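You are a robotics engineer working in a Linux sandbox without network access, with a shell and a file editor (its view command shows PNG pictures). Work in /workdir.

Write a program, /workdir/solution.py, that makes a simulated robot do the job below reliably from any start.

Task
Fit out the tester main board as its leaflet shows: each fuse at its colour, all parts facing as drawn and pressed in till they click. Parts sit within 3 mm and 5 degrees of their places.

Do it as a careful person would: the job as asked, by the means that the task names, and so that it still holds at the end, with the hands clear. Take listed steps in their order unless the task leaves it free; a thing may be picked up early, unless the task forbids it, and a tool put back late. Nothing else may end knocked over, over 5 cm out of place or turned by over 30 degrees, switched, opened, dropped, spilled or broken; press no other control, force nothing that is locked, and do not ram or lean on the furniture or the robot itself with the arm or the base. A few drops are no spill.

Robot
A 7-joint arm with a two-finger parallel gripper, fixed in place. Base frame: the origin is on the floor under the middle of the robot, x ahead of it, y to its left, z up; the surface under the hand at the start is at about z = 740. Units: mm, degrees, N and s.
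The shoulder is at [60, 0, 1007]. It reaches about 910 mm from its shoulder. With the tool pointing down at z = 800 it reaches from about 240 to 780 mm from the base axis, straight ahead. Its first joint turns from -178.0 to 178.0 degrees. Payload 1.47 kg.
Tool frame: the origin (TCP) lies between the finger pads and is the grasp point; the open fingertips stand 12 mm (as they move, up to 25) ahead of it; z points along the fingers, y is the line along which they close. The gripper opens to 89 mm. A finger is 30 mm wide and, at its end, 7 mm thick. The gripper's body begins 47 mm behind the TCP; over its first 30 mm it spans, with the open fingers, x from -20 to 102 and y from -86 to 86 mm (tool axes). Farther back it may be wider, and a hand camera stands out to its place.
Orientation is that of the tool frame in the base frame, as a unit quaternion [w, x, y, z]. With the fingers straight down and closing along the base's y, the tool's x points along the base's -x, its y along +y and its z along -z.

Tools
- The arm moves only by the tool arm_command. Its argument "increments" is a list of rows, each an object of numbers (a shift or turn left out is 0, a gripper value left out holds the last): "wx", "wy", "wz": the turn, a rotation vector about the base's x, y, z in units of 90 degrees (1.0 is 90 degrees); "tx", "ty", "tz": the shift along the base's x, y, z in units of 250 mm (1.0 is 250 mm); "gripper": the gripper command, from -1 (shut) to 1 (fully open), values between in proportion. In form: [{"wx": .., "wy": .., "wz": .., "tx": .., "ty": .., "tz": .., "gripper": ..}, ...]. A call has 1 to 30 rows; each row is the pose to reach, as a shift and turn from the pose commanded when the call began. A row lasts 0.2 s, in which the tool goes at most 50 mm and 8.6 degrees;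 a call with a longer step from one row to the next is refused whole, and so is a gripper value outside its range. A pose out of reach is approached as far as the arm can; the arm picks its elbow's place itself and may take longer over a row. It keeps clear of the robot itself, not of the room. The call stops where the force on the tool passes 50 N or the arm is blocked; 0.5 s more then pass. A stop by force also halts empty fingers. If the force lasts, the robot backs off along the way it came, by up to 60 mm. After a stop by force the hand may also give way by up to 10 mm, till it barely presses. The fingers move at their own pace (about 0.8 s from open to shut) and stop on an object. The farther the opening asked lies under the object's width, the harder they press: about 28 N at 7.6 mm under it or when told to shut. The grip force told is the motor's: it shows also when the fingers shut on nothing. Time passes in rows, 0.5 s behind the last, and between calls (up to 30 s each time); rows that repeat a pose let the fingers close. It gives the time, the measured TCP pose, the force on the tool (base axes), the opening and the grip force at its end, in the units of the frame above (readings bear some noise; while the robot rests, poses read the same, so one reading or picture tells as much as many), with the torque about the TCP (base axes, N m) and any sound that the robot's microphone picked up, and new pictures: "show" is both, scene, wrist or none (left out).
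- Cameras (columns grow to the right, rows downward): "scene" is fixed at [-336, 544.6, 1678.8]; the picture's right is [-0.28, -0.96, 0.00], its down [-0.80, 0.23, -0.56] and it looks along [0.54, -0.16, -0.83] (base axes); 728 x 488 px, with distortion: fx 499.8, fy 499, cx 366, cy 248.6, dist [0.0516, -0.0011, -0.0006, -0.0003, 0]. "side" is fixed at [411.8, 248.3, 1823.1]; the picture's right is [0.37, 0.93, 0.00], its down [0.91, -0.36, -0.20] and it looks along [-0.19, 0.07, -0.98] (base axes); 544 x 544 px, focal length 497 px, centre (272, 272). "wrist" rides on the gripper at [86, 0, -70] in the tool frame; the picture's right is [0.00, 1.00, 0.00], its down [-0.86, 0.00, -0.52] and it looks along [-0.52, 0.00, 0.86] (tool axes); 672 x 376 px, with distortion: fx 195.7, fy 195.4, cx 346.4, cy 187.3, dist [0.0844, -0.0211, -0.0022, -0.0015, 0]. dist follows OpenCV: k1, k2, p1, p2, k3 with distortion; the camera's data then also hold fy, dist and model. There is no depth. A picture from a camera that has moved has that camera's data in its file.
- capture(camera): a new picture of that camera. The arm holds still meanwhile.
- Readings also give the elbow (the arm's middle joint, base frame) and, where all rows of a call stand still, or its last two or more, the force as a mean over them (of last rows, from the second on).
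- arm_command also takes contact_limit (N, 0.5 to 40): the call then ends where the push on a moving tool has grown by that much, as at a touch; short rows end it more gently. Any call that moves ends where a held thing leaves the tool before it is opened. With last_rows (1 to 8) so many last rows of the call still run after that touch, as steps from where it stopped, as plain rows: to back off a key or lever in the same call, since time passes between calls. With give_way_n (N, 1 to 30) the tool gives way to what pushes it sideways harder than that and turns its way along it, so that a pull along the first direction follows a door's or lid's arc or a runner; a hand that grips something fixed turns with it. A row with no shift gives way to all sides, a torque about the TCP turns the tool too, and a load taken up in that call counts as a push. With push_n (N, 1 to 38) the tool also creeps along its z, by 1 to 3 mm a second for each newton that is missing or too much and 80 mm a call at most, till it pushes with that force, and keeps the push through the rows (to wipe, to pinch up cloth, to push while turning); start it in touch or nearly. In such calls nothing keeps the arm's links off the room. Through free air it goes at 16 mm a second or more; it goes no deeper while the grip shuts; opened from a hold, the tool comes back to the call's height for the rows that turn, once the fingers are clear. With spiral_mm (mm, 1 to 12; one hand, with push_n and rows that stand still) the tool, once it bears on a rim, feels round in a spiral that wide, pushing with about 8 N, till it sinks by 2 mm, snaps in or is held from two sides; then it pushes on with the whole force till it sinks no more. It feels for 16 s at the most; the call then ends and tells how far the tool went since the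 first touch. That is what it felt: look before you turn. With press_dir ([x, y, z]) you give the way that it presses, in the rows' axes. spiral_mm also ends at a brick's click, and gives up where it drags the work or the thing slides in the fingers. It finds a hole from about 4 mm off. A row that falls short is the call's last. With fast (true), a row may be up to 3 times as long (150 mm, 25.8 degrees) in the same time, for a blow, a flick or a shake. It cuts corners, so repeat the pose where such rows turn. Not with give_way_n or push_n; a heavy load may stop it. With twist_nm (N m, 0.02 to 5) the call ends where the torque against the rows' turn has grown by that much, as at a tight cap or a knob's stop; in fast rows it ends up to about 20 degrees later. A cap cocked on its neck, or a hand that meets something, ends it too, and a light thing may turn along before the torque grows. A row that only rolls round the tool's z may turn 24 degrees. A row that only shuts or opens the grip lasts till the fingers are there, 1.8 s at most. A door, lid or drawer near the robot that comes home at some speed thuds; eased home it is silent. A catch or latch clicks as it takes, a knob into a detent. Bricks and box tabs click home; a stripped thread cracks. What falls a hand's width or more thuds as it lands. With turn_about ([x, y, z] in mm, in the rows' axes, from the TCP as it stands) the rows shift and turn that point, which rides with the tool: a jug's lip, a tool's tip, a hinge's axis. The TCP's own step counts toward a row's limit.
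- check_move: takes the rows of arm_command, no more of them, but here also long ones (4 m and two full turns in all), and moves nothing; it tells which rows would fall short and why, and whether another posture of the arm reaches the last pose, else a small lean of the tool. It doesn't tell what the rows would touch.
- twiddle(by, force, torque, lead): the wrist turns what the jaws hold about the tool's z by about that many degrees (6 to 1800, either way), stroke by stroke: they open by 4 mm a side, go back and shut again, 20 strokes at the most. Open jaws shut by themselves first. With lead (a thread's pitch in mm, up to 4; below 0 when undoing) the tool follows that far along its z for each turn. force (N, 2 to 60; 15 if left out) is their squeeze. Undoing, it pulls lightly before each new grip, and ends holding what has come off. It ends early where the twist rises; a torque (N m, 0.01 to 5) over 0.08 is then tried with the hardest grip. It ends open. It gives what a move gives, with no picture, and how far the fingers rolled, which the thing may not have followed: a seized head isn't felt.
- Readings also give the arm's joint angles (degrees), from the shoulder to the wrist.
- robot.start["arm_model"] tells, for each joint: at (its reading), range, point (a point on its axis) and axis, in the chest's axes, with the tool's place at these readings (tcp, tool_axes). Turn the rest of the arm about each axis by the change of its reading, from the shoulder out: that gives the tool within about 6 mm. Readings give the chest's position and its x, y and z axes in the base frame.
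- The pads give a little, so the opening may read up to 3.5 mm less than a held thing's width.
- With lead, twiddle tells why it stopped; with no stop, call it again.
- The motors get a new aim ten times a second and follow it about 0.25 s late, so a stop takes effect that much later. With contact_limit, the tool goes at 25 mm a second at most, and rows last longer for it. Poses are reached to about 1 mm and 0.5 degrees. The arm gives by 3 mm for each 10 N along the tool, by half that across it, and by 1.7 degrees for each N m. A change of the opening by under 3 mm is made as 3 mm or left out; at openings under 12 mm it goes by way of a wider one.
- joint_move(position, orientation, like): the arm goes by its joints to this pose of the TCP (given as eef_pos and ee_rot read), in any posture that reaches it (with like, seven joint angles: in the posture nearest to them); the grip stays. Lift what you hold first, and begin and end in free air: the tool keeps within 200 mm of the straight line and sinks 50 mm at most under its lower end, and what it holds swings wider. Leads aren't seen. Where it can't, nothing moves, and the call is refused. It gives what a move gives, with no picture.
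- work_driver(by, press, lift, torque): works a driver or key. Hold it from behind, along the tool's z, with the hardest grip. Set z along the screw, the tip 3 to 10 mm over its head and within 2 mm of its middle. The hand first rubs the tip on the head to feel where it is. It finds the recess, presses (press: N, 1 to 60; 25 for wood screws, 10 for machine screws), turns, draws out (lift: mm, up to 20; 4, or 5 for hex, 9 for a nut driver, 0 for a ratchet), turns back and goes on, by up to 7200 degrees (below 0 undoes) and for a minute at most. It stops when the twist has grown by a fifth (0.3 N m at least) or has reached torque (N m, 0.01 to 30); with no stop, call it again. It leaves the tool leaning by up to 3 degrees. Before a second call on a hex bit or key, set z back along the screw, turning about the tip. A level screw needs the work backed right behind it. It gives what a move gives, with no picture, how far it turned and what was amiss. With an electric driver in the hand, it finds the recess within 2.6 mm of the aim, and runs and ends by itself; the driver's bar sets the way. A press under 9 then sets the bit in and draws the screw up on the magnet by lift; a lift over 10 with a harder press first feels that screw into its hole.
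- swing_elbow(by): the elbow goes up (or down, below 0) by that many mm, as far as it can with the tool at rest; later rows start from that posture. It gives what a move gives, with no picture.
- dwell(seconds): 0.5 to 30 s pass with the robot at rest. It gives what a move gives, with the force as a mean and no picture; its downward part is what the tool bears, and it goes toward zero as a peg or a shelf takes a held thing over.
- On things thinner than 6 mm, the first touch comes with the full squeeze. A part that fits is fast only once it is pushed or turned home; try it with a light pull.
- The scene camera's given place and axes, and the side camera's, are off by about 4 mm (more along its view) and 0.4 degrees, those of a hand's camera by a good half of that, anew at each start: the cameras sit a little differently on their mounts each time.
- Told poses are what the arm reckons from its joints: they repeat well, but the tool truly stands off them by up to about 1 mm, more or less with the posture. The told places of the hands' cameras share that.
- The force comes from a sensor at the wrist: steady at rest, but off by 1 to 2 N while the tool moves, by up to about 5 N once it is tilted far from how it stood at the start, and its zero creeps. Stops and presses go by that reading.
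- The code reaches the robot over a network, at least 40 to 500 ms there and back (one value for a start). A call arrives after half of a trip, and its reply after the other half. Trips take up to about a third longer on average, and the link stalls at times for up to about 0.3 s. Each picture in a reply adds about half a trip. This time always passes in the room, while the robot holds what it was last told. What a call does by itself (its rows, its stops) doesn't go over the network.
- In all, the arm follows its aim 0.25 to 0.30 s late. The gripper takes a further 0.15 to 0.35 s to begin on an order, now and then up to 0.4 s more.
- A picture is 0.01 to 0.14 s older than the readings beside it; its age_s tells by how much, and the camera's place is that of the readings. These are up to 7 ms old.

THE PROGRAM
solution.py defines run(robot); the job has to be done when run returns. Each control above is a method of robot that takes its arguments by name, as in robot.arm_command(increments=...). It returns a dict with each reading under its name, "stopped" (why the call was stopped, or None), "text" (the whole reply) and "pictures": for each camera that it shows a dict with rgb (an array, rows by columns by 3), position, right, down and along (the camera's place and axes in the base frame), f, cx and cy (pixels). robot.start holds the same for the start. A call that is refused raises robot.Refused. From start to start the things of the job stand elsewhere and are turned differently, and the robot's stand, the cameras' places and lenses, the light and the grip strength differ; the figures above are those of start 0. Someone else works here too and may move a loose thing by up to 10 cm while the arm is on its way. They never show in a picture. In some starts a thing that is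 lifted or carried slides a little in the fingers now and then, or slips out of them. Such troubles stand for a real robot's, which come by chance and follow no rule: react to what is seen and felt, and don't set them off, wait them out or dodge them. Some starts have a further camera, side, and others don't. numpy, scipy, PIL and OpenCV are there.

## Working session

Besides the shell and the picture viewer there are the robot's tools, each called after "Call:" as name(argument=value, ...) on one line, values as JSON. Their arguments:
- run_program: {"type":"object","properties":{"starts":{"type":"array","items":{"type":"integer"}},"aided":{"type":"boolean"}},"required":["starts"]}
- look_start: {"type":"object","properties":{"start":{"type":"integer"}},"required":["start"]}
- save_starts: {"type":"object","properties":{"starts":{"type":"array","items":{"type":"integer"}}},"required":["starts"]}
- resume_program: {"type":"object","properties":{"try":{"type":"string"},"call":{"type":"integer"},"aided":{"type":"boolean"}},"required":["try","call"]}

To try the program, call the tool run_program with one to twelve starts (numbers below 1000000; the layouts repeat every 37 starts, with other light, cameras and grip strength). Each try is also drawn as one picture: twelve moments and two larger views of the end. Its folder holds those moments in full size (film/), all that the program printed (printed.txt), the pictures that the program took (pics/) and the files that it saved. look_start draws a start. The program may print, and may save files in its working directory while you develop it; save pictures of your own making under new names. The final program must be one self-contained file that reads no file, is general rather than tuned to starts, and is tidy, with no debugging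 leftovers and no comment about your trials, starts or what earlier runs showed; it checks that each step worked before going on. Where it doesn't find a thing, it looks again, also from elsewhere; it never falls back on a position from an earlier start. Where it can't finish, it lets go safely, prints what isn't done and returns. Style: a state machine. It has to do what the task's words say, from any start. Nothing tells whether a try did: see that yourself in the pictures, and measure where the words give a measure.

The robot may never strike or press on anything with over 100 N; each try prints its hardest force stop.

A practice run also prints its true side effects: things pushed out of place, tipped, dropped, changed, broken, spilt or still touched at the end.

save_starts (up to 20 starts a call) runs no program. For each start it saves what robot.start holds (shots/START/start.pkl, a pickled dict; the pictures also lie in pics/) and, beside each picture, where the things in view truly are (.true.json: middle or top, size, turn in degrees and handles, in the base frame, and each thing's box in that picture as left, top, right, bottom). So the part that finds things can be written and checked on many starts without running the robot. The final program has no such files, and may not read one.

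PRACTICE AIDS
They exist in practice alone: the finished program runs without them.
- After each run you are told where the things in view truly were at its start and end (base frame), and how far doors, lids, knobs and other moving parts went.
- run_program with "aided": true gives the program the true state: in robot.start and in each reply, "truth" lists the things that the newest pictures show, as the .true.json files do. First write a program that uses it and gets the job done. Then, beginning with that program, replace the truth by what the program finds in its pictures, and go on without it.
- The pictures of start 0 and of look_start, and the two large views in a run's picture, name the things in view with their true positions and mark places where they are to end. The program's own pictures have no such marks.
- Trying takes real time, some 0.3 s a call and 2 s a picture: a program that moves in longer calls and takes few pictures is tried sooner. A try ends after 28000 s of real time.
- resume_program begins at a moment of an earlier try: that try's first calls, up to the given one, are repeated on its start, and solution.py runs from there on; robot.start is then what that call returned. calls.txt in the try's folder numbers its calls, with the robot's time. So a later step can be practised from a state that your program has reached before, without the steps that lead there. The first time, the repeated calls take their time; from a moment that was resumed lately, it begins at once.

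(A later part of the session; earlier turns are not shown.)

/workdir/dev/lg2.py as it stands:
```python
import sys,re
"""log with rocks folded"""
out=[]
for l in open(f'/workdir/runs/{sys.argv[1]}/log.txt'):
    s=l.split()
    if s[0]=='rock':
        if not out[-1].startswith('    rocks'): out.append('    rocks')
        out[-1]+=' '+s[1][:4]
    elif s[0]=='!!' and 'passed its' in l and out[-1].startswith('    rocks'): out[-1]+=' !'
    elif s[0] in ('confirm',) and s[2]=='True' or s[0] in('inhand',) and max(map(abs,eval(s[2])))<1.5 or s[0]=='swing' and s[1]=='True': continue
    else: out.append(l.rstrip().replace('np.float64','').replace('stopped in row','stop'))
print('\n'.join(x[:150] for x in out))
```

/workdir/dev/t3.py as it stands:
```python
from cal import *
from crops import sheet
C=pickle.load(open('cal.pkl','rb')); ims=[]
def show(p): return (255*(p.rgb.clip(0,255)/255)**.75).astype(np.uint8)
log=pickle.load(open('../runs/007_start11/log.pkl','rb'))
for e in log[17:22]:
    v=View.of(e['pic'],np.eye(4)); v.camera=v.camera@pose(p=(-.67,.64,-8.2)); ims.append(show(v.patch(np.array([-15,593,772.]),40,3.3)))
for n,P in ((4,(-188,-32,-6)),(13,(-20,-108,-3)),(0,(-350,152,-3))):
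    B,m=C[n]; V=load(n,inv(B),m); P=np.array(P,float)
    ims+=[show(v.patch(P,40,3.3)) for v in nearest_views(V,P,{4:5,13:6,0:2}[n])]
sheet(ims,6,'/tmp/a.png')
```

```bash
cd /workdir; python3 dev/lg2.py 027_start7 | cut -c1-220 | head -150; cat dev/hook.py; cat /tmp/t3.py
```

```text
SURVEY 19 parts 17 cpu26 missing [] mount [1.7,-1.7,-1.2,-0.3,0.1,0.3]
[46s] PLAN green fuse [-151,-138,-11] up[0.0,-1.0,0.1] x h9 +14 -4>-4 s-1.0 park[-157,-129]up[0,-1,0] cpu3 q 3.52 l 2640
[97s] PLAN red fuse [-299,-27,11] up[0.0,-0.0,1.0] x h0 +14 0>0 s-0.2 LOOSEN park[-299,-27]up[0,0,1] cpu2 q 3.55 l 1366
    rocks 37.6 ! 32.0 ! 31.4 ! ! 31.7 ! 29.0 42.9
  EXAMINE [-298,-26.5,11] [23, 24, 25] cpu2 dropped []
    [-2.3,-0.3,-0.5,0.7,-0.1,-1.4] red fuse [-301,-26.9,10.5] [0,-0,1] q 4.16 l 2014
[145s] PLAN red fuse [-301,-27,10] up[0.0,-0.0,1.0] x h0 +14 0>0 s-0.2 LOOSEN park[-301,-27]up[0,0,1] cpu2 q 4.16 l 2014
    rocks 88.8 33.3
  TROUBLE the fingers missed the red fuse [-300,-28.3,29.8] w 0.00  [73,31,6,106,-5,43,-59]
  !! stop 4: the held thing left the tool; the commanded pose is now the measured one [] [-299,-31,44] w 0.00 F [0.2,-0.2,-0.1] [73,29,7,107,-5,45,-59
    rocks 0.00
  EXAMINE [-300,-28.3,0] [27, 28, 29] cpu2 dropped [('red fuse', [-296.0, -27.0, 9.0], (-2.0))]
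    new red fuse [-288,-72,10.5] [0,-0,1] q 3.91 l 1758
    rocks 88.8
  EXAMINE [-300,-26.7,10.5] [30, 31, 32] cpu1 dropped []
    [-0,0,0.1,0.1,0.3,0.3] red fuse [-288,-72,10.5] [0,-0,1] q 3.99 l 1848
[189s] PLAN red fuse [-288,-72,11] up[0.0,-0.0,1.0] x h0 +14 0>0 s-0.6 LOOSEN park[-288,-72]up[0,0,1] cpu3 q 3.99 l 1848
    rocks 88.8 ! 32.0 ! 30.0 ! ! 45.5
  TROUBLE the fingers missed the red fuse [-288,-71,29.9] w 0.00  [84,24,-3,118,2,38,120]
  !! stop 2: the held thing left the tool; the commanded pose is now the measured one [] [-288,-73,41] w 0.00 F [0.2,-0.3,0.3] [84,23,-3,118,2,40,120]
    rocks 0.00
  EXAMINE [-288,-71,0] [34, 35, 36] cpu4 dropped [('red fuse', [-291.0, -70.0, 5.0], (-2.0))]
    new red fuse [-278,-26.9,10.4] [0,0,1] q 4.19 l 1709
    rocks 88.8
  EXAMINE [-288,-72,10.5] [37, 38, 39] cpu3 dropped []
    [-0,-0,0.1,0,-0.2,0.1] red fuse [-278,-27,10.6] [0,0,1] q 4.21 l 1726
[255s] PLAN orange fuse [-352,10,-11] up[0.0,1.0,0.1] x h9 +14 -3>-3 s-1.4 park[-345,-16]up[0,1,0] cpu2 q 3.64 l 2828
  slide [-2,-6,1.5]
[286s] PLAN red fuse [-278,-27,11] up[0.0,0.0,1.0] x h0 +14 0>0 s-2.2 LOOSEN park[-278,-27]up[0,0,1] cpu2 q 4.21 l 1726
    rocks 37.6 33.3
  TROUBLE the fingers missed the red fuse [-279,-26.1,29.5] w 0.00  [72,29,5,110,-4,41,-60]
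    rocks 0.00
  EXAMINE [-279,-26.1,0] [43, 44, 45] cpu2 dropped [('red fuse', [-279.0, -26.0, 9.0], (-2.4))]
    new red fuse [-290,-85,10.4] [-0,-0,1] q 4.29 l 1964
    rocks 88.8
  EXAMINE [-278,-26.6,10.6] [46, 47, 48] cpu1 dropped []
    [0,-0,0.1,-0,0.1,0.1] red fuse [-290,-85,10.5] [-0,-0,1] q 3.85 l 1739
    rocks 88.8
SURVEY 19 parts 16 cpu25 missing ['relay'] mount [1.7,-1.7,-1.2,-0.3,0.1,0.3]
[373s] PLAN yellow fuse [-157,13,-4] up[0.1,-1.0,0.0] x h8 +14 -5>-3 s-2.4 park[156,-125]up[0,-1,0] cpu3 q 4.23 l 2895
[423s] PLAN red fuse [-290,-86,10] up[0.0,0.0,1.0] x h0 +14 0>0 s-2.5 LOOSEN park[-290,-86]up[0,0,1] cpu2 q 4.01 l 1596
    rocks 37.3 ! 29.0 42.9
  EXAMINE [-290,-85,10.4] [71, 72, 73] cpu8 dropped []
    [0.4,0.1,0.1,0.4,-0.6,-0.1] red fuse [-290,-85,10.4] [0,0,1] q 4.02 l 1609
[449s] PLAN red fuse [-290,-85,10] up[0.0,0.0,1.0] x h0 +14 0>0 s-0.2 LOOSEN park[-290,-85]up[0,0,1] cpu2 q 4.02 l 1609
    rocks 88.8 33.3 !
  TROUBLE the fingers missed the red fuse [-286,-85,29.8] w 0.00  [78,23,3,119,-2,39,-60]
  !! stop 3: the held thing left the tool; the commanded pose is now the measured one [] [-285,-88,38] w 0.00 F [0.1,-0.2,0.1] [78,22,4,119,-2,40,-60]
    rocks 0.00
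  EXAMINE [-286,-85,0] [75, 76, 77] cpu2 dropped [('red fuse', [-286.0, -84.0, 9.0], (-2.2))]
    new red fuse [-262,-123,10.6] [-0,-0,1] q 3.59 l 1793
    rocks 88.8
  EXAMINE [-289,-85,10.4] [78, 79, 80] cpu3 dropped []
    [0.2,0.1,-0.3,0.5,0.5,-0] red fuse [-262,-123,10.3] [0,-0,1] q 3.57 l 1595
[499s] PLAN red fuse [-262,-123,10] up[0.0,-0.0,1.0] x h0 +14 0>0 s-0.5 LOOSEN park[-261,-123]up[0,0,1] cpu2 q 3.57 l 1595
    rocks 88.8 ! 32.7 ! 29.7 43.2
  EXAMINE [-262,-124,10.3] [82, 83, 84] cpu7 dropped []
    [0.5,5.5,-0.2,-2.9,-0.1,1.4] red fuse [-261,-118,10.1] [-0,-0,1] q 3.64 l 1482
[533s] PLAN red fuse [-261,-118,10] up[-0.0,-0.0,1.0] x h0 +14 0>0 s-0.2 LOOSEN park[-261,-118]up[0,0,1] cpu2 q 3.64 l 1482
    rocks 88.8 ! 30.0 ! 31.7 ! 30.0 ! ! 32.0 ! 30.0 ! 31.4 42.9
  EXAMINE [-261,-118,10.1] [86, 87, 88] cpu1 dropped []
    [-6.6,-1.2,0.5,3.2,2.1,1.6] red fuse [-267,-119,10.6] [0,0,1] q 3.75 l 1610
[606s] PLAN red fuse [-267,-119,11] up[0.0,0.0,1.0] x h0 +14 0>0 s-0.2 LOOSEN park[-267,-119]up[0,0,1] cpu2 q 3.75 l 1610
    rocks 88.8 ! 29.0 42.9
  EXAMINE [-268,-119,10.6] [90, 91, 92] cpu1 dropped []
    [0.3,-0.3,-0.1,-0.6,-1.2,-0.8] red fuse [-267,-119,10.5] [0,-0,1] q 3.53 l 1633
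[630s] PLAN red fuse [-267,-119,10] up[0.0,-0.0,1.0] x h0 +14 0>0 s-0.2 LOOSEN park[-267,-119]up[0,0,1] cpu2 q 3.53 l 1633
    rocks 88.8
[638s] PLAN red fuse [-265,-118,10] up[0.0,-0.0,1.0] x h0 +14 0>0 s-0.2 LOOSEN park[-265,-118]up[0,0,1] cpu2 q 3.53 l 1633
    rocks 43.2 32.3
  TROUBLE the fingers missed the red fuse [-264,-120,28.9] w 34.30  [75,17,6,129,-3,34,-62]
    rocks 34.3 40.3
  EXAMINE [-264,-120,0] [95, 96, 97] cpu2 dropped [('red fuse', [-261.0, -119.0, 10.0], (0.9))]
    new red fuse [-259,-132,10.3] [0,-0,1] q 3.69 l 1858
    rocks 88.8
  EXAMINE [-265,-118,10.5] [98, 99, 100] cpu3 dropped []
    [-0,-0.1,0.1,-0.4,0.2,-0.2] red fuse [-259,-132,10.4] [0,-0,1] q 3.87 l 1942
[683s] PLAN red fuse [-259,-132,10] up[0.0,-0.0,1.0] x h0 +14 0>0 s-0.5 LOOSEN park[-259,-132]up[0,0,1] cpu2 q 3.87 l 1942
    rocks 88.8 33.3
  TROUBLE the fingers missed the red fuse [-258,-132,29.9] w 0.00  [78,15,4,132,-2,33,116]
  !! stop 3: the held thing left the tool; the commanded pose is now the measured one [] [-258,-132,43] w 0.00 F [0.2,-0.1,-0.3] [78,13,4,132,-2,35,11
    rocks 0.00
  EXAMINE [-258,-132,0] [102, 103, 104] cpu6 dropped [('red fuse', [-257.0, -132.0, 11.0], (-2.4))]
    new red fuse [-266,-85,10.6] [-0,0,1] q 4.06 l 1609
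    rocks 88.8
  EXAMINE [-259,-132,10.4] [105, 106, 107] cpu3 dropped []
    [0.1,-0.1,-0.2,0.2,0,-0.1] red fuse [-266,-85,10.3] [0,0,1] q 4.26 l 1673
    rocks 88.8
SURVEY 19 parts 17 cpu24 missing [] mount [1.7,-1.7,-1.2,-0.3,0.1,0.3]
[782s] PLAN red fuse [-266,-85,11] up[0.0,0.0,1.0] x h0 +14 0>0 s-2.2 LOOSEN park[-266,-85]up[0,0,1] cpu2 q 4.08 l 1576
    rocks 88.8 ! 31.7
  TROUBLE the fingers missed the red fuse [-264,-86,24.6] w 39.30  [75,22,4,123,-2,36,-66]
    rocks 39.3 45.5
  EXAMINE [-264,-86,0] [128, 129, 130] cpu2 dropped [('red fuse', [-263.0, -87.0, 10.0], (1.3))]
    new red fuse [-260,-98,10.6] [0,-0,1] q 3.48 l 1708
    rocks 88.4
  EXAMINE [-266,-85,10.7] [131, 132, 133] cpu2 dropped []
    [-0.2,0.1,0.1,0.1,0.6,0.2] red fuse [-261,-98,10.7] [0,-0,1] q 3.79 l 1892
[854s] PLAN orange fuse [-345,-20,-11] up[0.0,1.0,0.1] x h9 +14 4>4 s-2.2 park[-347,-16]up[0,1,0] cpu2
[881s] PLAN red fuse [-261,-98,11] up[0.0,-0.0,1.0] x h0 +14 0>0 s-2.5 LOOSEN park[-261,-97]up[0,0,1] cpu2 q 3.79 l 1892
    rocks 37.6 33.3 ! 33.3
  TROUBLE the fingers missed the red fuse [-259,-98,29.7] w 0.00  [80,19,-0,127,0,35,112]
  !! stop 4: the held thing left the tool; the commanded pose is now the measured one [] [-258,-101,45] w 0.00 F [0.1,-0.3,-0.3] [80,16,-0,126,0,37,11
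    rocks 0.00
  EXAMINE [-259,-98,0] [137, 138, 139] cpu5 dropped [('red fuse', [-258.0, -97.0, 11.0], (-2.2))]
    new red fuse [-250,-147,10.5] [-0,-0,1] q 4.15 l 1715
    rocks 88.8
  EXAMINE [-261,-97,10.7] [140, 141, 142] cpu2 dropped []
    [0,0.1,0,0.4,-0.2,-0.1] red fuse [-250,-147,10.6] [-0,0,1] q 4.11 l 1673
[933s] PLAN load module [125,96,-1] up[-0.0,1.0,-0.1] x h5 +14 -4>-6 s-2.6 park[333,-131]up[0,1,0] cpu2 q 2.97 l 438
  TROUBLE the load module did not come up [125,90,37] w 32.00 stop 3: the force on the tool changed by as much as was asked; the commanded pos [58,37,
  ease left 8.30 [0.1,-0,8.3] F [0.1,-0.2,-0.3] stop 5: the force on the tool chang
  EXAMINE [125,95,-1.5] [144, 145, 146] cpu1 dropped []
    [0.3,0.8,-1,2.5,0.3,1.5] load module [125,96,-2.2] [-0,1,-0] q 2.63 l 662
  EXAMINE [333,-131,-2.1] [147, 148, 149] cpu0 dropped []
SURVEY 19 parts 17 cpu16 missing [] mount [1.7,-1.7,-1.2,-0.3,0.1,0.3]
[1030s] PLAN yellow fuse [160,-125,-11] up[0.0,-1.0,0.1] x h9 +14 -3>-3 s-2.6 park[330,-121]up[0,-1,0] cpu2
[1072s] PLAN yellow fuse [330,-125,-11] up[0.0,-1.0,0.1] x h6 +14 57>-30 s-2.6 IN 4 cpu2
  push True 30 from [-0.2,-0,6] to [-0.1,0.1,-0.2,-0.5,0.2,-0.3] 7s Fmax [0.3,-1.7,13.4]
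[1115s] PLAN load module [125,96,-2] up[-0.0,1.0,-0.0] x h5 +14 1>1 s-2.7 park[336,-128]up[0,1,0] cpu2
  TROUBLE the load module did not come up [125,95,36] w 32.00 stop 2: the force on the tool changed by as much as was asked; the commanded pos [58,42,
  ease left 5.74 [0.6,0.4,5.7] F [0.2,-0.1,0.4] stop 5: the force on the tool chang
  EXAMINE [125,97,-2.2] [174, 175, 176] cpu1 dropped []
    [-0.3,-0.1,-0,0,0,-0.2] load module [124,97,-2.2] [0,1,-0] q 2.55 l 618
  EXAMINE [336,-128,-2.1] [177, 178, 179] cpu0 dropped []
[1160s] PLAN load module [124,97,-2] up[0.0,1.0,-0.0] x h5 +14 1>1 s-2.7 park[-179,53]up[0,1,0] cpu1
  TROUBLE the load module did not come up [124,91,35] w 32.00 stop 3: the force on the tool changed by as much as was asked; the commanded pos [57,40,
  EXAMINE [124,97,-2.2] [181, 182, 183] cpu1 dropped []
    [-0.1,1.8,-0.4,12,4.3,1.4] load module [124,98,-1.2] [0.1,1,0.2] q 2.58 l 521
  EXAMINE [-179,53,-2.1] [184, 185, 186] cpu2 dropped []
[1210s] PLAN load module [124,98,-1] up[0.1,1.0,0.2] x h5 +14 26>14 s-2.5 park[-178,50]up[0,1,0] cpu2
  ease left 6.27 [0.3,-0.8,6.2] F [0.1,-0.6,0.7] stop 5: the force on the tool chang
[1237s] PLAN orange fuse [-345,-20,-11] up[0.0,1.0,0.1] x h9 +14 4>4 s-3.7 park[-349,-18]up[0,1,0] cpu1
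[1260s] PLAN orange fuse [-345,-20,-11] up[0.0,1.0,0.1] x h7 +14 49>-37 s-3.7 IN 60 cpu1
  swing False [57,5,-12,139,139,1,42] [81,20,-1,123,118,21,-136] []
  swing False [57,5,-12,139,139,1,42] [67,7,-2,137,143,10,-61] []
  swing False [57,5,-12,139,139,1,42] [67,7,-2,137,143,10,-61] []
  TROUBLE there is no way to carry the orange fuse [-136,-36,80] w 29.00  [67,7,-2,137,143,10,-61]
  ease left 7.21 [-0.3,0,7.2] F [0.2,-0.1,0.5] stop 5: the force on the tool chang
  EXAMINE [-345,-19.2,-10.5] [192, 193, 194] cpu0 dropped []
    [-0.1,-0,0,0,-0,0.1] orange fuse [-345,-19.3,-10.5] [0,1,0.1] q 4.00 l 3500
  EXAMINE [60,-20,14.7] [195, 196, 197] cpu1 dropped []
SURVEY 19 parts 17 cpu16 missing [] mount [1.7,-1.7,-1.2,-0.3,0.1,0.3]
[1354s] PLAN orange fuse [-345,-19,-11] up[0.0,1.0,0.1] x h7 +14 57>-30 s-3.7 IN 60 cpu1
  push True 30 from [0.3,0.1,6.5] to [0.3,0.3,0.6,-0.3,-0.2,-0.1] 7s Fmax [-0.1,-1.5,13.2]
[1413s] PLAN red fuse [-249,-147,11] up[-0.0,-0.0,1.0] x h0 +14 0>0 s-4.1 LOOSEN park[-250,-147]up[0,0,1] cpu0 q 4.27 l 1587
    rocks 37.6 ! 30.7 ! 29.0 42.9
  EXAMINE [-249,-146,10.8] [220, 221, 222] cpu3 dropped []
    [6,0,0.7,-3.1,4.3,1] red fuse [-243,-146,11.4] [0,-0.1,1] q 3.42 l 1211
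[1443s] PLAN red fuse [-243,-146,11] up[0.0,-0.1,1.0] x h0 +14 0>0 s-0.3 LOOSEN park[-244,-146]up[0,0,1] cpu0 q 3.42 l 1211


# ================= DEV HOOK
import pickle as _pk, time as _tm, traceback as _tb
_L=open('log.txt','a',buffering=1); _E=[]; _n=[0]
def _log(*a): print(*[str([float(f'{v:.1f}') if abs(v)<30 else int(round(v)) for v in x.ravel()]).replace(' ','').replace('.0,',',').replace('.0]',']') if isinstance(x,np.ndarray) else (f'{x:.2f}' if isinstance(x,(float,np.floating)) else x) for x in a],file=_L)
def _dev(A,B): return np.r_[(A-B)[:3,3],rotvec(A[:3,:3]@B[:3,:3].T)]
def _desc(p):
    g=p.grasp; a=p.part.pose@g['pose']; b=p.goal@g['pose']; lean=lambda T:f"{np.degrees(np.arccos(min(1,-T[2,2])))*np.sign(T[2,0]+1e-6):.0f}"
    return f"{p.part.kind.name} {p.part.middle.round().astype(int).tolist()} up{p.part.pose[2,:3].round(1).tolist()} ".replace(', ',',')+f"{'SKEW ' if np.isnan(g['width']) else ''}{'xyz'[abs(g['pose'][:3,1]).argmax()]} h{g['hold']:.0f} +{g['opening']-g['span']} {lean(a)}>{lean(b)} s{p.score:.1f} "+(p.manner.upper()+' ')*(p.manner!='pick')+(f'IN {p.seat[0,3]:.0f}' if p.seat is not None else f"park{p.goal[:2,3].round().astype(int).tolist()} up{p.goal[2,:3].round().astype(int).tolist()}".replace(' ',''))
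def _snap(tag,**k):
    j=_J[0]; _E.append(dict(tag=tag,n=_n[0],parts=[(KINDS.index(p.kind),p.pose.copy(),p.seat is not None) for p in j.scene.parts],foams=[T for _,T in j.scene.foams],bench=j.arm.bench,mount=j.arm.mount,gain=j.arm.gain,tool=j.arm.tool,joints=j.arm.joints,width=j.arm.width,
        part=j.scene.parts.index(j.plan.part) if j.plan and j.plan.part in j.scene.parts else None,grasp=j.plan and j.plan.grasp.copy(),goal=j.plan and j.plan.goal,**k)); _pk.dump(_E[-1],_P); _P.flush()
_P=open('events.pkl','ab'); _J=[]
def _wrap(o,name,after=None,before=None):
    f=getattr(o,name) if not isinstance(o,dict) else o[name]
    def g(*a,**k):
        pre=before(*a,**k) if before else None
        t=_tm.process_time(); r=f(*a,**k)
        if after: after(r,pre,_tm.process_time()-t,*a,**k)
        return r
    g.__name__=name
    o.__setitem__(name,g) if isinstance(o,dict) else setattr(o,name,g)
def _looked(v,pre,t,arm,**k): _n[0]+=1; v.n=_n[0]; _snap('look',camera=v.camera,hidden=k.get('fingers_hidden',True))
_wrap(Arm,'look',_looked); _wrap(Job,'__init__',before=lambda j,r:_J.append(j))
_wrap(Job,'next_plan',lambda p,pre,t,j,due:(_log(f"[{j.arm.reply['time']:.0f}s] PLAN",p and _desc(p),f'cpu{t:.0f}',*( ['q',p.part.fit.quality,'l',int(p.part.fit.lead)] if p and not p.part.moves else [])),_snap('plan')))
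def _parts(ps):
    for p in ps: _log('   ',p.kind.name,p.middle,p.pose[2,:3],'q',p.fit.quality,'l',int(p.fit.lead))
_wrap(Scene,'start_over',lambda r,pre,t,s,v:(_log('SURVEY',len(v),'parts',len(s.parts),f'cpu{t:.0f}','missing',[k.name for k in KINDS if s.missing(k)],'mount',_dev(_J[0].arm.mount,np.eye(4))),_snap('survey')))
def _rev(r,pre,t,s,v,pt):
    _log('  EXAMINE',pt,[x.n for x in v],f'cpu{t:.0f}','dropped',[(p.kind.name,p.middle.round().tolist(),round(p.fit.quality,1)) for p in pre if p not in s.parts])
    for p in s.parts:
        if p not in pre or pre[p] is not p.pose: _log('   ','new' if p not in pre else _dev(p.pose,pre[p]),p.kind.name,p.middle,p.pose[2,:3],'q',p.fit.quality,'l',int(p.fit.lead))
    _snap('revise',point=pt)
_wrap(Scene,'revise',_rev,lambda s,v,pt:{p:p.pose for p in s.parts})
_F=[]; _wrap(Fit,'__init__',lambda r,pre,t,f,*a,**k:(_F.append(f),_F.__delitem__(slice(0,-8))))
_wrap(Scene,'confirm',lambda r,pre,t,s,p,v:_log('  confirm',v.n,r,_dev(p.pose,pre)[[0,1,5]],'q',np.array([f.quality for f in _F[-2:]]),'a',int(_F[-1].area)),lambda s,p,v:p.pose)
def _inh(f,pre,t,kind,v,bodies,exp,moves):
    T=_J[0].arm.tool; _log('  inhand',v.n,_dev(inv(T)@f.pose@pose(p=kind.shape.middle),inv(T)@exp@pose(p=kind.shape.middle)),'c',f.colours,'e',f.edges,'a',int(f.area),'w',_J[0].arm.width,np.array([(x.score-_F[-1].score*0)/kind.shape.typical_area for x in _F])); _snap('inhand',expected=exp,fit=f.pose)
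_wrap(globals(),'fit_in_hand',_inh,lambda *a:_F.clear())
def _ease(r,pre,t,a,goal,force,*k):
    if r>1.5 and not (force==3 and 2.5<r<5.5): _log('  ease left',r,(a.tool-goal)[:3,3],'F',np.array(a.reply['contact_force']),(a.reply['stopped'] or '')[:45])
_wrap(Arm,'ease_to',_ease)
def _push(r,pre,t,a,*x):
    j=_J[0]; ins=j.holding; home=j.offset@j.plan.goal@j.plan.grasp['pose'] if ins else pose(a.tool[:3,:3],j.plan.seat[:3,3]+(j.plan.part.shape.bounds[1,2]+finger_tip(0))*Z)
    if x and x[1]==8 and a.tool[2,3]<x[0] and a.clicks==pre[2]: return
    _log(('  push' if ins else '  PRESS') if x else '  SPIRAL',a.clicks>pre[2],x[1] if x else '','from',(pre[0]-home)[:3,3],'to',_dev(a.tool,home),f"{a.reply['time']-pre[1]:.0f}s",'Fmax',max(_N,key=lambda f:f[2])-x[2] if x and _N else '',(a.reply['stopped'] or '')[17:50])
_N=[]; _wrap(Arm,'nudge',lambda r,pre,t,a,s:_N.append(a.force))
for _m in ('push_down','feel_in'): _wrap(Arm,_m,_push,lambda a,*x:(a.tool,a.reply['time'],a.clicks,_N.clear()))
_wrap(Planner,'slide_out',lambda r,*x:r[:2].any() and _log('  slide',r))
def _cmd(r,pre,t,a,*x,**k):
    s=a.reply['stopped']; h=[l for l in a.reply['text'].split('\n') if l.startswith('heard')]
    if 'push_n' not in k and (h and h!=['heard: snap'] or s and 'as much as was asked' not in s): _log('  !!',s and s[:100],h,a.tool[:3,3],'w',a.width,'F',np.array(a.reply['contact_force']),a.joints.round())
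_wrap(Arm,'command',_cmd)
def _sw(r,pre,t,a,g,q):
    if not r or abs(a.joints-q).max()>15 or 'heard' in a.reply['text']: _log('  swing',r,q.round(),a.joints.round(),[l for l in a.reply['text'].split('\n') if l.startswith('heard')])
_wrap(Arm,'swing_to',_sw)
_wrap(Trouble,'__init__',before=lambda e,m:_log('  TROUBLE',m,_J[0].arm.tool[:3,3],'w',_J[0].arm.width,(_J[0].arm.reply.get('stopped') or '')[:90],_J[0].arm.joints.round()))
def _car(j):
    p=j.plan
    if getattr(j,'_seen',None) is not p and _E[-1]['tag']!='plan' and not any(e['tag']=='plan' for e in _E[-2:]): _log('  replan','BACK' if p is j.way_back else _desc(p))
    if not np.isnan(p.grasp['width']) and abs(j.arm.width-p.grasp['width'])>1.2: _log('  width',j.arm.width,p.grasp['width'])
_wrap(Job,'carry',before=_car)
_wrap(Job,'pick',lambda r,pre,t,j:(abs(j.arm.width-pre)>1.5) and _log('  WIDTH',j.arm.width,pre),lambda j:float(j.plan.grasp['width']))
_wrap(Scene,'in_seat',lambda r,pre,t,s,p,v:_log('  seat',r,p.kind.name,_dev(_F[-3].pose,p.pose),'q',_F[-3].quality,'rev',_F[-2].score/_F[-3].score,'up',_F[-1].score/_F[-3].score,(_F[-1].pose-p.pose)[2,3]))
_run=run
def run(robot):
    try: _run(robot)
    except Exception: _log(_tb.format_exc()); raise
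    finally: _log('END',_J[0].arm.reply['time'],'pictures',_n[0],'cpu',_tm.process_time(),'troubles',_J[0].troubles)
def _restore(robot,run,n,shot=None):
    """a Job in the state of look n of an earlier run"""
    import glob,os
    d=glob.glob(f'/workdir/runs/{run}')[0]; f=open(d+'/events.pkl','rb')
    while True:
        e=_pk.load(f)
        if e['tag']=='look' and e['n']==n: break
    s0=_pk.load(open(d+'/start.pkl' if os.path.exists(d+'/start.pkl') else f"/workdir/shots/{run.split('start')[1]}/start.pkl",'rb'))
    for k in ('arm_model','chest axes','chest position'): robot.start[k]=s0[k]
    j=Job(robot); a=j.arm; a.use_bench(e['bench']); a.mount,a.gain=e['mount'],e['gain']; j.surveys=1
    j.scene.foams=[(S,T) for (S,_),T in zip(FOAMS,e['foams'])]
    for k,T,seated in e['parts']:
        p=Part(KINDS[k],type('F',(),dict(pose=T,quality=4,lead=999,score=9))(),[]); p.examined=True; j.scene.parts.append(p)
        if seated: p.seat=min(p.kind.seats,key=lambda S:norm((S-T)[:3,3]))
    a.look(); j.e=e; j.part=None if e['part'] is None else j.scene.parts[e['part']]
    return j
_wrap(Job,'__init__',lambda r,pre,t,j,robot:_pk.dump({k:v for k,v in robot.start.items() if k!='pictures'},open('start.pkl','wb')))
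def _sh(t,a,ref=np.eye(4)):
    r=a.reply; print(t,_dev(a.tool,ref).round(1),(a.bench[:3,:3].T@r['contact_force']).round(1),a.width,round(r['time']),(r['stopped'] or '')[:50],*[l for l in r['text'].split('\n') if l.startswith('heard')])
STEPS=(FUSES,)
_wrap(Arm,'grip',lambda r,pre,t,a,o:_J[0].plan and _J[0].plan.manner=='loosen' and o>0 and _log('    rock',pre,a.tool[:3,3]),lambda a,o:a.width)
```

```bash
cd /workdir; python3 dev/lg2.py 027_start7 | cut -c1-200 | sed -n '150,330p' | grep -v EXAMINE | grep -v 'rocks 88.8$' | head -120; ls runs/027_start7; cat runs/027_start7/printed.txt | tail -30
```

```text
[1443s] PLAN red fuse [-243,-146,11] up[0.0,-0.1,1.0] x h0 +14 0>0 s-0.3 LOOSEN park[-244,-146]up[0,0,1] cpu0 q 3.42 l 1211
[1452s] PLAN red fuse [-241,-145,11] up[0.0,-0.1,1.0] x h0 +14 0>0 s-0.3 LOOSEN park[-241,-145]up[0,0,1] cpu0 q 3.42 l 1211
    rocks 42.9
  ease left 1.78 [-0.4,0.1,1.7] F [-0.2,-0.2,0.8] stop 5: the force on the tool chang
  !! stop 1: the force on the tool passed its limit at 50 N (the readings are from after the st [] [-245,-135,40] w 32.00 F [-1,-1.3,7.1] [68,21,11,11
    rocks 32.0 ! ! 29.0 43.2
    [5,3.2,0.6,3.9,-2.4,1.3] red fuse [-236,-142,12] [-0,-0,1] q 3.81 l 1506
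[1484s] PLAN red fuse [-236,-142,12] up[-0.0,-0.0,1.0] x h0 +14 0>0 s-0.3 LOOSEN park[-236,-142]up[0,0,1] cpu0 q 3.81 l 1506
    rocks 88.4
  ease left 2.12 [-0.9,0.2,1.9] F [-0.2,1.7,2.4]
  !! stop 1: the force on the tool passed its limit at 50 N (the readings are from after the st [] [-236,-142,32] w 28.70 F [1.8,-0.1,4.1] [76,11,5,13
  !! stop 1: the force on the tool passed its limit at 50 N (the readings are from after the st [] [-238,-134,37] w 31.70 F [-2.7,-0.9,6.1] [73,17,6,1
    rocks 31.7 ! ! 29.7 42.9
    [1.5,1.5,-1,0.4,-5,1.9] red fuse [-234,-140,11] [-0,0,1] q 4.44 l 2085
[1518s] PLAN red fuse [-234,-140,11] up[-0.0,0.0,1.0] x h0 +14 0>0 s-0.3 LOOSEN park[-234,-139]up[0,0,1] cpu0 q 4.44 l 2085
    rocks 88.4
  ease left 1.82 [1.1,-0.5,1.4] F [-0.5,-0.1,0.7] stop 5: the force on the tool chang
  !! stop 1: the force on the tool passed its limit at 50 N (the readings are from after the st [] [-238,-131,37] w 31.40 F [0.6,-1.9,3.2] [73,18,5,12
    rocks 31.4 ! 30.0 ! 29.7 42.9
    [0.7,6.4,0.1,0.4,0.2,0.4] red fuse [-233,-133,11.1] [-0,0,1] q 3.88 l 1875
[1561s] PLAN red fuse [-233,-133,11] up[-0.0,0.0,1.0] x h0 +14 0>0 s-0.3 LOOSEN park[-233,-133]up[0,0,1] cpu0 q 3.88 l 1875
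  ease left 2.09 [-0.8,-0.6,1.8] F [0.2,-0.2,1.2] stop 5: the force on the tool chang
  !! stop 1: the force on the tool passed its limit at 50 N (the readings are from after the st [] [-237,-124,38] w 31.40 F [-1.9,-1.3,6.5] [71,19,8,1
    rocks 31.4 ! 30.4 ! 28.7 43.2
    [2.3,4.5,1,-4.3,3.1,-0.8] red fuse [-231,-128,12.1] [0,-0,1] q 2.90 l 1077
[1600s] PLAN red fuse [-231,-128,12] up[0.0,-0.0,1.0] x h0 +14 0>0 s-0.3 LOOSEN park[-231,-128]up[0,0,1] cpu0 q 2.90 l 1077
    rocks 88.4
  ease left 3.78 [0.9,0.6,3.6] F [-0.3,-0.6,1.2] stop 5: the force on the tool chang
  !! stop 1: the force on the tool passed its limit at 50 N (the readings are from after the st [] [-234,-118,36] w 30.70 F [-0.8,0.2,6.4] [72,18,6,12
    rocks 30.7 ! 29.7 43.2
    new red fuse [-221,-119,11.9] [0,0.1,1] q 4.41 l 1983
[1634s] PLAN red fuse [-221,-119,12] up[0.0,0.1,1.0] x h0 +14 0>0 s-0.3 LOOSEN park[-220,-119]up[0,0,1] cpu0 q 4.41 l 1983
  ease left 4.64 [-0,0.4,4.6] F [-0.2,-0.7,1.4] stop 5: the force on the tool chang
  TROUBLE the fingers met something on their way to the red fuse [-221,-118,34] w 43.20 stop 5: the force on the tool changed by as much as was asked;
    rocks 43.2 49.2
    [-0.2,-0.3,0.2,-0.2,0.1,-0] red fuse [-221,-119,12.1] [0,0.1,1] q 4.24 l 1877
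    [-0.1,-0.1,-0.1,-0.1,0.6,0.1] red fuse [-221,-119,12.1] [0,0.1,1] q 4.12 l 1861
[1663s] PLAN red fuse [-221,-119,12] up[0.0,0.1,1.0] x h0 +14 0>0 s-0.4 LOOSEN park[-220,-119]up[0,0,1] cpu0 q 4.12 l 1861
  ease left 4.32 [0.7,0.9,4.2] F [-0.1,-0.8,2.1] stop 5: the force on the tool chang
  !! stop 3: the force on the tool passed its limit at 50 N (the readings are from after the st [] [-223,-120,41] w 30.40 F [2.9,-1.5,9.4] [78,8,-0,14
    rocks 30.4
  !! stop 1: the held thing left the tool; the commanded pose is now the measured one [] [-223,-117,34] w 28.70 F [-1.4,0.7,0.9] [75,13,2,134,-1,33,10
  !! stop 1: the force on the tool passed its limit at 50 N (the readings are from after the st [] [-223,-114,36] w 29.00 F [0.4,0.3,0] [75,14,2,131,-
    rocks 29.0 42.9
    [2.9,4.7,-0.1,0.5,-0.9,0.4] red fuse [-218,-114,12] [0,0.1,1] q 4.39 l 1838
[1695s] PLAN red fuse [-218,-114,12] up[0.0,0.1,1.0] x h0 +14 0>0 s-0.3 LOOSEN park[-218,-114]up[0,0,1] cpu0 q 4.39 l 1838
  ease left 4.40 [-0.2,0.2,4.4] F [-0.1,0.5,1.2] stop 5: the force on the tool chang
  !! stop 1: the force on the tool passed its limit at 50 N (the readings are from after the st [] [-220,-108,37] w 29.00 F [-3.9,-2.1,8.8] [72,15,4,1
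    rocks 29.0 42.9
    [-2.8,7.4,0.1,0.1,0.9,0] red fuse [-221,-106,12.1] [-0,0.1,1] q 4.02 l 1786
[1725s] PLAN red fuse [-221,-106,12] up[-0.0,0.1,1.0] x h0 +14 0>0 s-0.3 LOOSEN park[-220,-106]up[0,0,1] cpu0 q 4.02 l 1786
  ease left 4.36 [-0,0,4.4] F [-0.2,0,0.2] stop 5: the force on the tool chang
  !! stop 2: the force on the tool passed its limit at 50 N (the readings are from after the st [] [-224,-102,36] w 29.00 F [-0.7,-0.5,1.1] [71,16,5,1
    rocks 29.0 43.2
    [-0.1,-0.4,0,-0.7,-0.8,-0.4] red fuse [-221,-107,12.1] [0,0.1,1] q 3.68 l 1779
[1747s] PLAN red fuse [-221,-107,12] up[0.0,0.1,1.0] x h0 +14 0>0 s-0.3 LOOSEN park[-220,-106]up[0,0,1] cpu0 q 3.68 l 1779
[1753s] PLAN red fuse [-223,-102,12] up[0.0,0.1,1.0] x h0 +14 0>0 s-0.3 LOOSEN park[-222,-102]up[0,0,1] cpu0 q 3.68 l 1779
    rocks 43.2
  ease left 4.12 [0.4,-0,4.1] F [-0.1,0.1,0.2] stop 4: the force on the tool chang
  !! stop 1: the force on the tool passed its limit at 50 N (the readings are from after the st [] [-228,-93,38] w 30.70 F [-1.5,-1,5.2] [72,22,4,118,
    rocks 30.7 ! 28.7 42.9
    [-0.1,-0.2,0.3,-1.4,0.3,-1.6] red fuse [-223,-102,12.5] [0,0.1,1] q 3.15 l 1472
[1781s] PLAN red fuse [-223,-102,12] up[0.0,0.1,1.0] x h0 +14 0>0 s-0.3 LOOSEN park[-222,-102]up[0,0,1] cpu0 q 3.15 l 1472
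  ease left 4.22 [-0.6,0.4,4.2] F [-0.1,0.1,0.5] stop 5: the force on the tool chang
    rocks 32.3 ! ! ! 29.0 43.2
    [-1.2,2.3,-0.2,1.6,-0.3,0.3] red fuse [-223,-98,12.3] [0,0.1,1] q 4.10 l 1862
[1816s] PLAN red fuse [-223,-98,12] up[0.0,0.1,1.0] x h0 +14 0>0 s-0.3 LOOSEN park[-223,-98]up[0,0,1] cpu0 q 4.10 l 1862
  ease left 3.95 [-0.3,-0,3.9] F [-0.3,-0.2,1.3] stop 5: the force on the tool chang
  !! stop 1: the force on the tool passed its limit at 50 N (the readings are from after the st [] [-228,-90,38] w 31.40 F [0,-1.8,8] [73,22,3,118,-1,
    rocks 31.4 ! 30.7 ! ! 28.7 42.9
    [0,-0.1,-0,-0.1,0.1,-0.4] red fuse [-223,-98,12.2] [0,0.1,1] q 4.14 l 1929
[1857s] PLAN red fuse [-223,-98,12] up[0.0,0.1,1.0] x h0 +14 0>0 s-0.3 LOOSEN park[-223,-98]up[0,0,1] cpu0 q 4.14 l 1929
    rocks 88.4
  ease left 4.29 [0.2,0.5,4.3] F [-0.3,0.4,1.1] stop 5: the force on the tool chang
  !! stop 2: the force on the tool passed its limit at 50 N (the readings are from after the st [] [-224,-95,36] w 29.00 F [-1.1,0.4,2.9] [74,17,2,128
    rocks 29.0 42.2
    [-1.9,1.3,0,0.1,-0.3,0.1] red fuse [-224,-96,12.2] [0,0.1,1] q 4.26 l 1878
[1881s] PLAN red fuse [-224,-96,12] up[0.0,0.1,1.0] x h0 +14 0>0 s-0.3 LOOSEN park[-224,-96]up[0,0,1] cpu0 q 4.26 l 1878
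  ease left 4.44 [0.3,0.9,4.3] F [-0.2,0,0.7] stop 5: the force on the tool chang
  !! stop 1: the force on the tool passed its limit at 50 N (the readings are from after the st [] [-230,-88,38] w 30.40 F [0.3,-0.2,3.2] [74,21,2,120
    rocks 30.4 ! 28.7 42.9
    [-0.1,2.8,0.1,0.1,0.2,-0.6] red fuse [-224,-93,12.3] [0,0.1,1] q 4.21 l 1854
[1911s] PLAN red fuse [-224,-93,12] up[0.0,0.1,1.0] x h0 +14 0>0 s-0.3 LOOSEN park[-224,-93]up[0,0,1] cpu0 q 4.21 l 1854
  ease left 4.57 [0.4,0.2,4.6] F [-0.2,0,0.4] stop 5: the force on the tool chang
  TROUBLE the fingers met something on their way to the red fuse [-224,-92,34] w 42.90 stop 5: the force on the tool changed by as much as was asked; 
    rocks 42.9 48.8
    [-0.1,-0.3,0.2,-0.2,0,-0.2] red fuse [-224,-93,12.6] [0,0.1,1] q 4.17 l 1957
    [0,-0,-0.1,-0.1,0,0] red fuse [-224,-93,12.4] [0,0.1,1] q 4.02 l 1783
[1938s] PLAN red fuse [-224,-93,12] up[0.0,0.1,1.0] x h0 +14 0>0 s-0.4 LOOSEN park[-224,-93]up[0,0,1] cpu0 q 4.02 l 1783
  ease left 4.49 [-0.2,0.2,4.5] F [-0.2,-0.2,1.7] stop 5: the force on the tool chang
  !! stop 2: the force on the tool passed its limit at 50 N (the readings are from after the st [] [-225,-92,40] w 29.00 F [-0.2,-1.4,5.6] [75,13,1,13
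    rocks 29.0 43.2
    [-4.5,-0.5,-0.1,0.4,0.6,0.2] red fuse [-229,-93,12.3] [0,0.1,1] q 4.35 l 1802
[1962s] PLAN red fuse [-229,-93,12] up[0.0,0.1,1.0] x h0 +14 0>0 s-0.3 LOOSEN park[-229,-93]up[0,0,1] cpu0 q 4.35 l 1802
  ease left 4.60 [-0.3,0.6,4.6] F [-0.1,-0.2,0.7] stop 5: the force on the tool chang
  TROUBLE the fingers met something on their way to the red fuse [-230,-93,34] w 43.20 stop 5: the force on the tool changed by as much as was asked; 
    rocks 43.2 49.2
    [0.2,-0.3,-0.1,-0.1,-0.1,-0.2] red fuse [-229,-94,12.3] [0,0.1,1] q 4.23 l 1843
    [-0.1,-0.1,-0.1,-0.1,0.4,0.1] red fuse [-229,-94,12.2] [0,0.1,1] q 4.16 l 1834
SURVEY 19 parts 17 cpu46 missing [] mount [1.7,-1.7,-1.2,-0.3,0.1,0.3]
[2045s] PLAN red fuse [-229,-94,12] up[-0.0,-0.1,1.0] x h0 +14 0>0 s-0.4 LOOSEN park[-229,-94]up[0,0,1] cpu0 q 4.06 l 1495
  ease left 3.88 [0.3,0.1,3.9] F [-0.1,-0.2,1.5] stop 5: the force on the tool chang
  !! stop 2: the force on the tool passed its limit at 50 N (the readings are from after the st [] [-231,-93,39] w 30.00 F [-4.7,1.5,8] [77,13,-0,135,
    rocks 30.0
  !! stop 1: the held thing left the tool; the commanded pose is now the measured one [] [-230,-93,34] w 28.70 F [2.5,-1.3,5.9] [76,17,1,128,-1,36,100
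  !! stop 1: the force on the tool passed its limit at 50 N (the readings are from after the st [] [-231,-88,36] w 29.70 F [-0.9,-1.2,5.3] [75,18,1,12
    rocks 29.7 43.2
    [1.5,5.2,-0.1,0.5,0,-1.1] red fuse [-228,-88,12] [-0,-0.1,1] q 4.37 l 1856
[2104s] PLAN red fuse [-228,-88,12] up[-0.0,-0.1,1.0] x h0 +14 0>0 s-0.3 LOOSEN park[-227,-88]up[0,0,1] cpu0 q 4.37 l 1856
  ease left 4.43 [-0.1,0.5,4.4] F [0.1,-0.2,1.2] stop 5: the force on the tool chang
  !! stop 2: the force on the tool passed its limit at 50 N (the readings are from after the st [] [-229,-85,35] w 28.70 F [0.3,-1.1,0.3] [71,18,5,125
    rocks 28.7 42.9
    [0.2,-0.6,0.2,-0.8,-0.7,-0.9] red fuse [-228,-88,12.2] [-0,-0.1,1] q 3.83 l 1612
[2132s] PLAN red fuse [-228,-88,12] up[-0.0,-0.1,1.0] x h0 +14 0>0 s-0.3 LOOSEN park[-227,-88]up[0,0,1] cpu0 q 3.83 l 1612
    rocks 88.4
[2137s] PLAN red fuse [-229,-85,12] up[-0.0,-0.1,1.0] x h0 +14 0>0 s-0.3 LOOSEN park[-228,-84]up[0,0,1] cpu0 q 3.83 l 1612
    rocks 42.9
  ease left 4.49 [-0.1,0.8,4.4] F [0.2,-0.3,1.2] stop 5: the force on the tool chang
  !! stop 2: the force on the tool passed its limit at 50 N (the readings are from after the st [] [-231,-82,35] w 29.00 F [-1.1,-0.9,3.4] [72,18,3,12
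    rocks 29.0 42.9
calls.txt
events.pkl
film
film.png
log.txt
pics
printed.txt
solution.py
start.pkl
loosen: the fingers missed the red fuse
loosen: the fingers missed the red fuse
loosen: the fingers missed the red fuse
loosen: the fingers missed the red fuse
loosen: the fingers missed the red fuse
loosen: the fingers missed the red fuse
loosen: the fingers missed the red fuse
loosen: the fingers missed the red fuse
pick: the load module did not come up
pick: the load module did not come up
pick: the load module did not come up
carry: there is no way to carry the orange fuse
loosen: the fingers met something on their way to the red fuse
loosen: the fingers met something on their way to the red fuse
loosen: the fingers met something on their way to the red fuse
loosen: the fingers met something on their way to the red fuse
loosen: the fingers met something on their way to the red fuse
Not fitted: 4 load module, 4 relay, 1 green fuse, 1 red fuse, 4 terminal block, 1 controller
```

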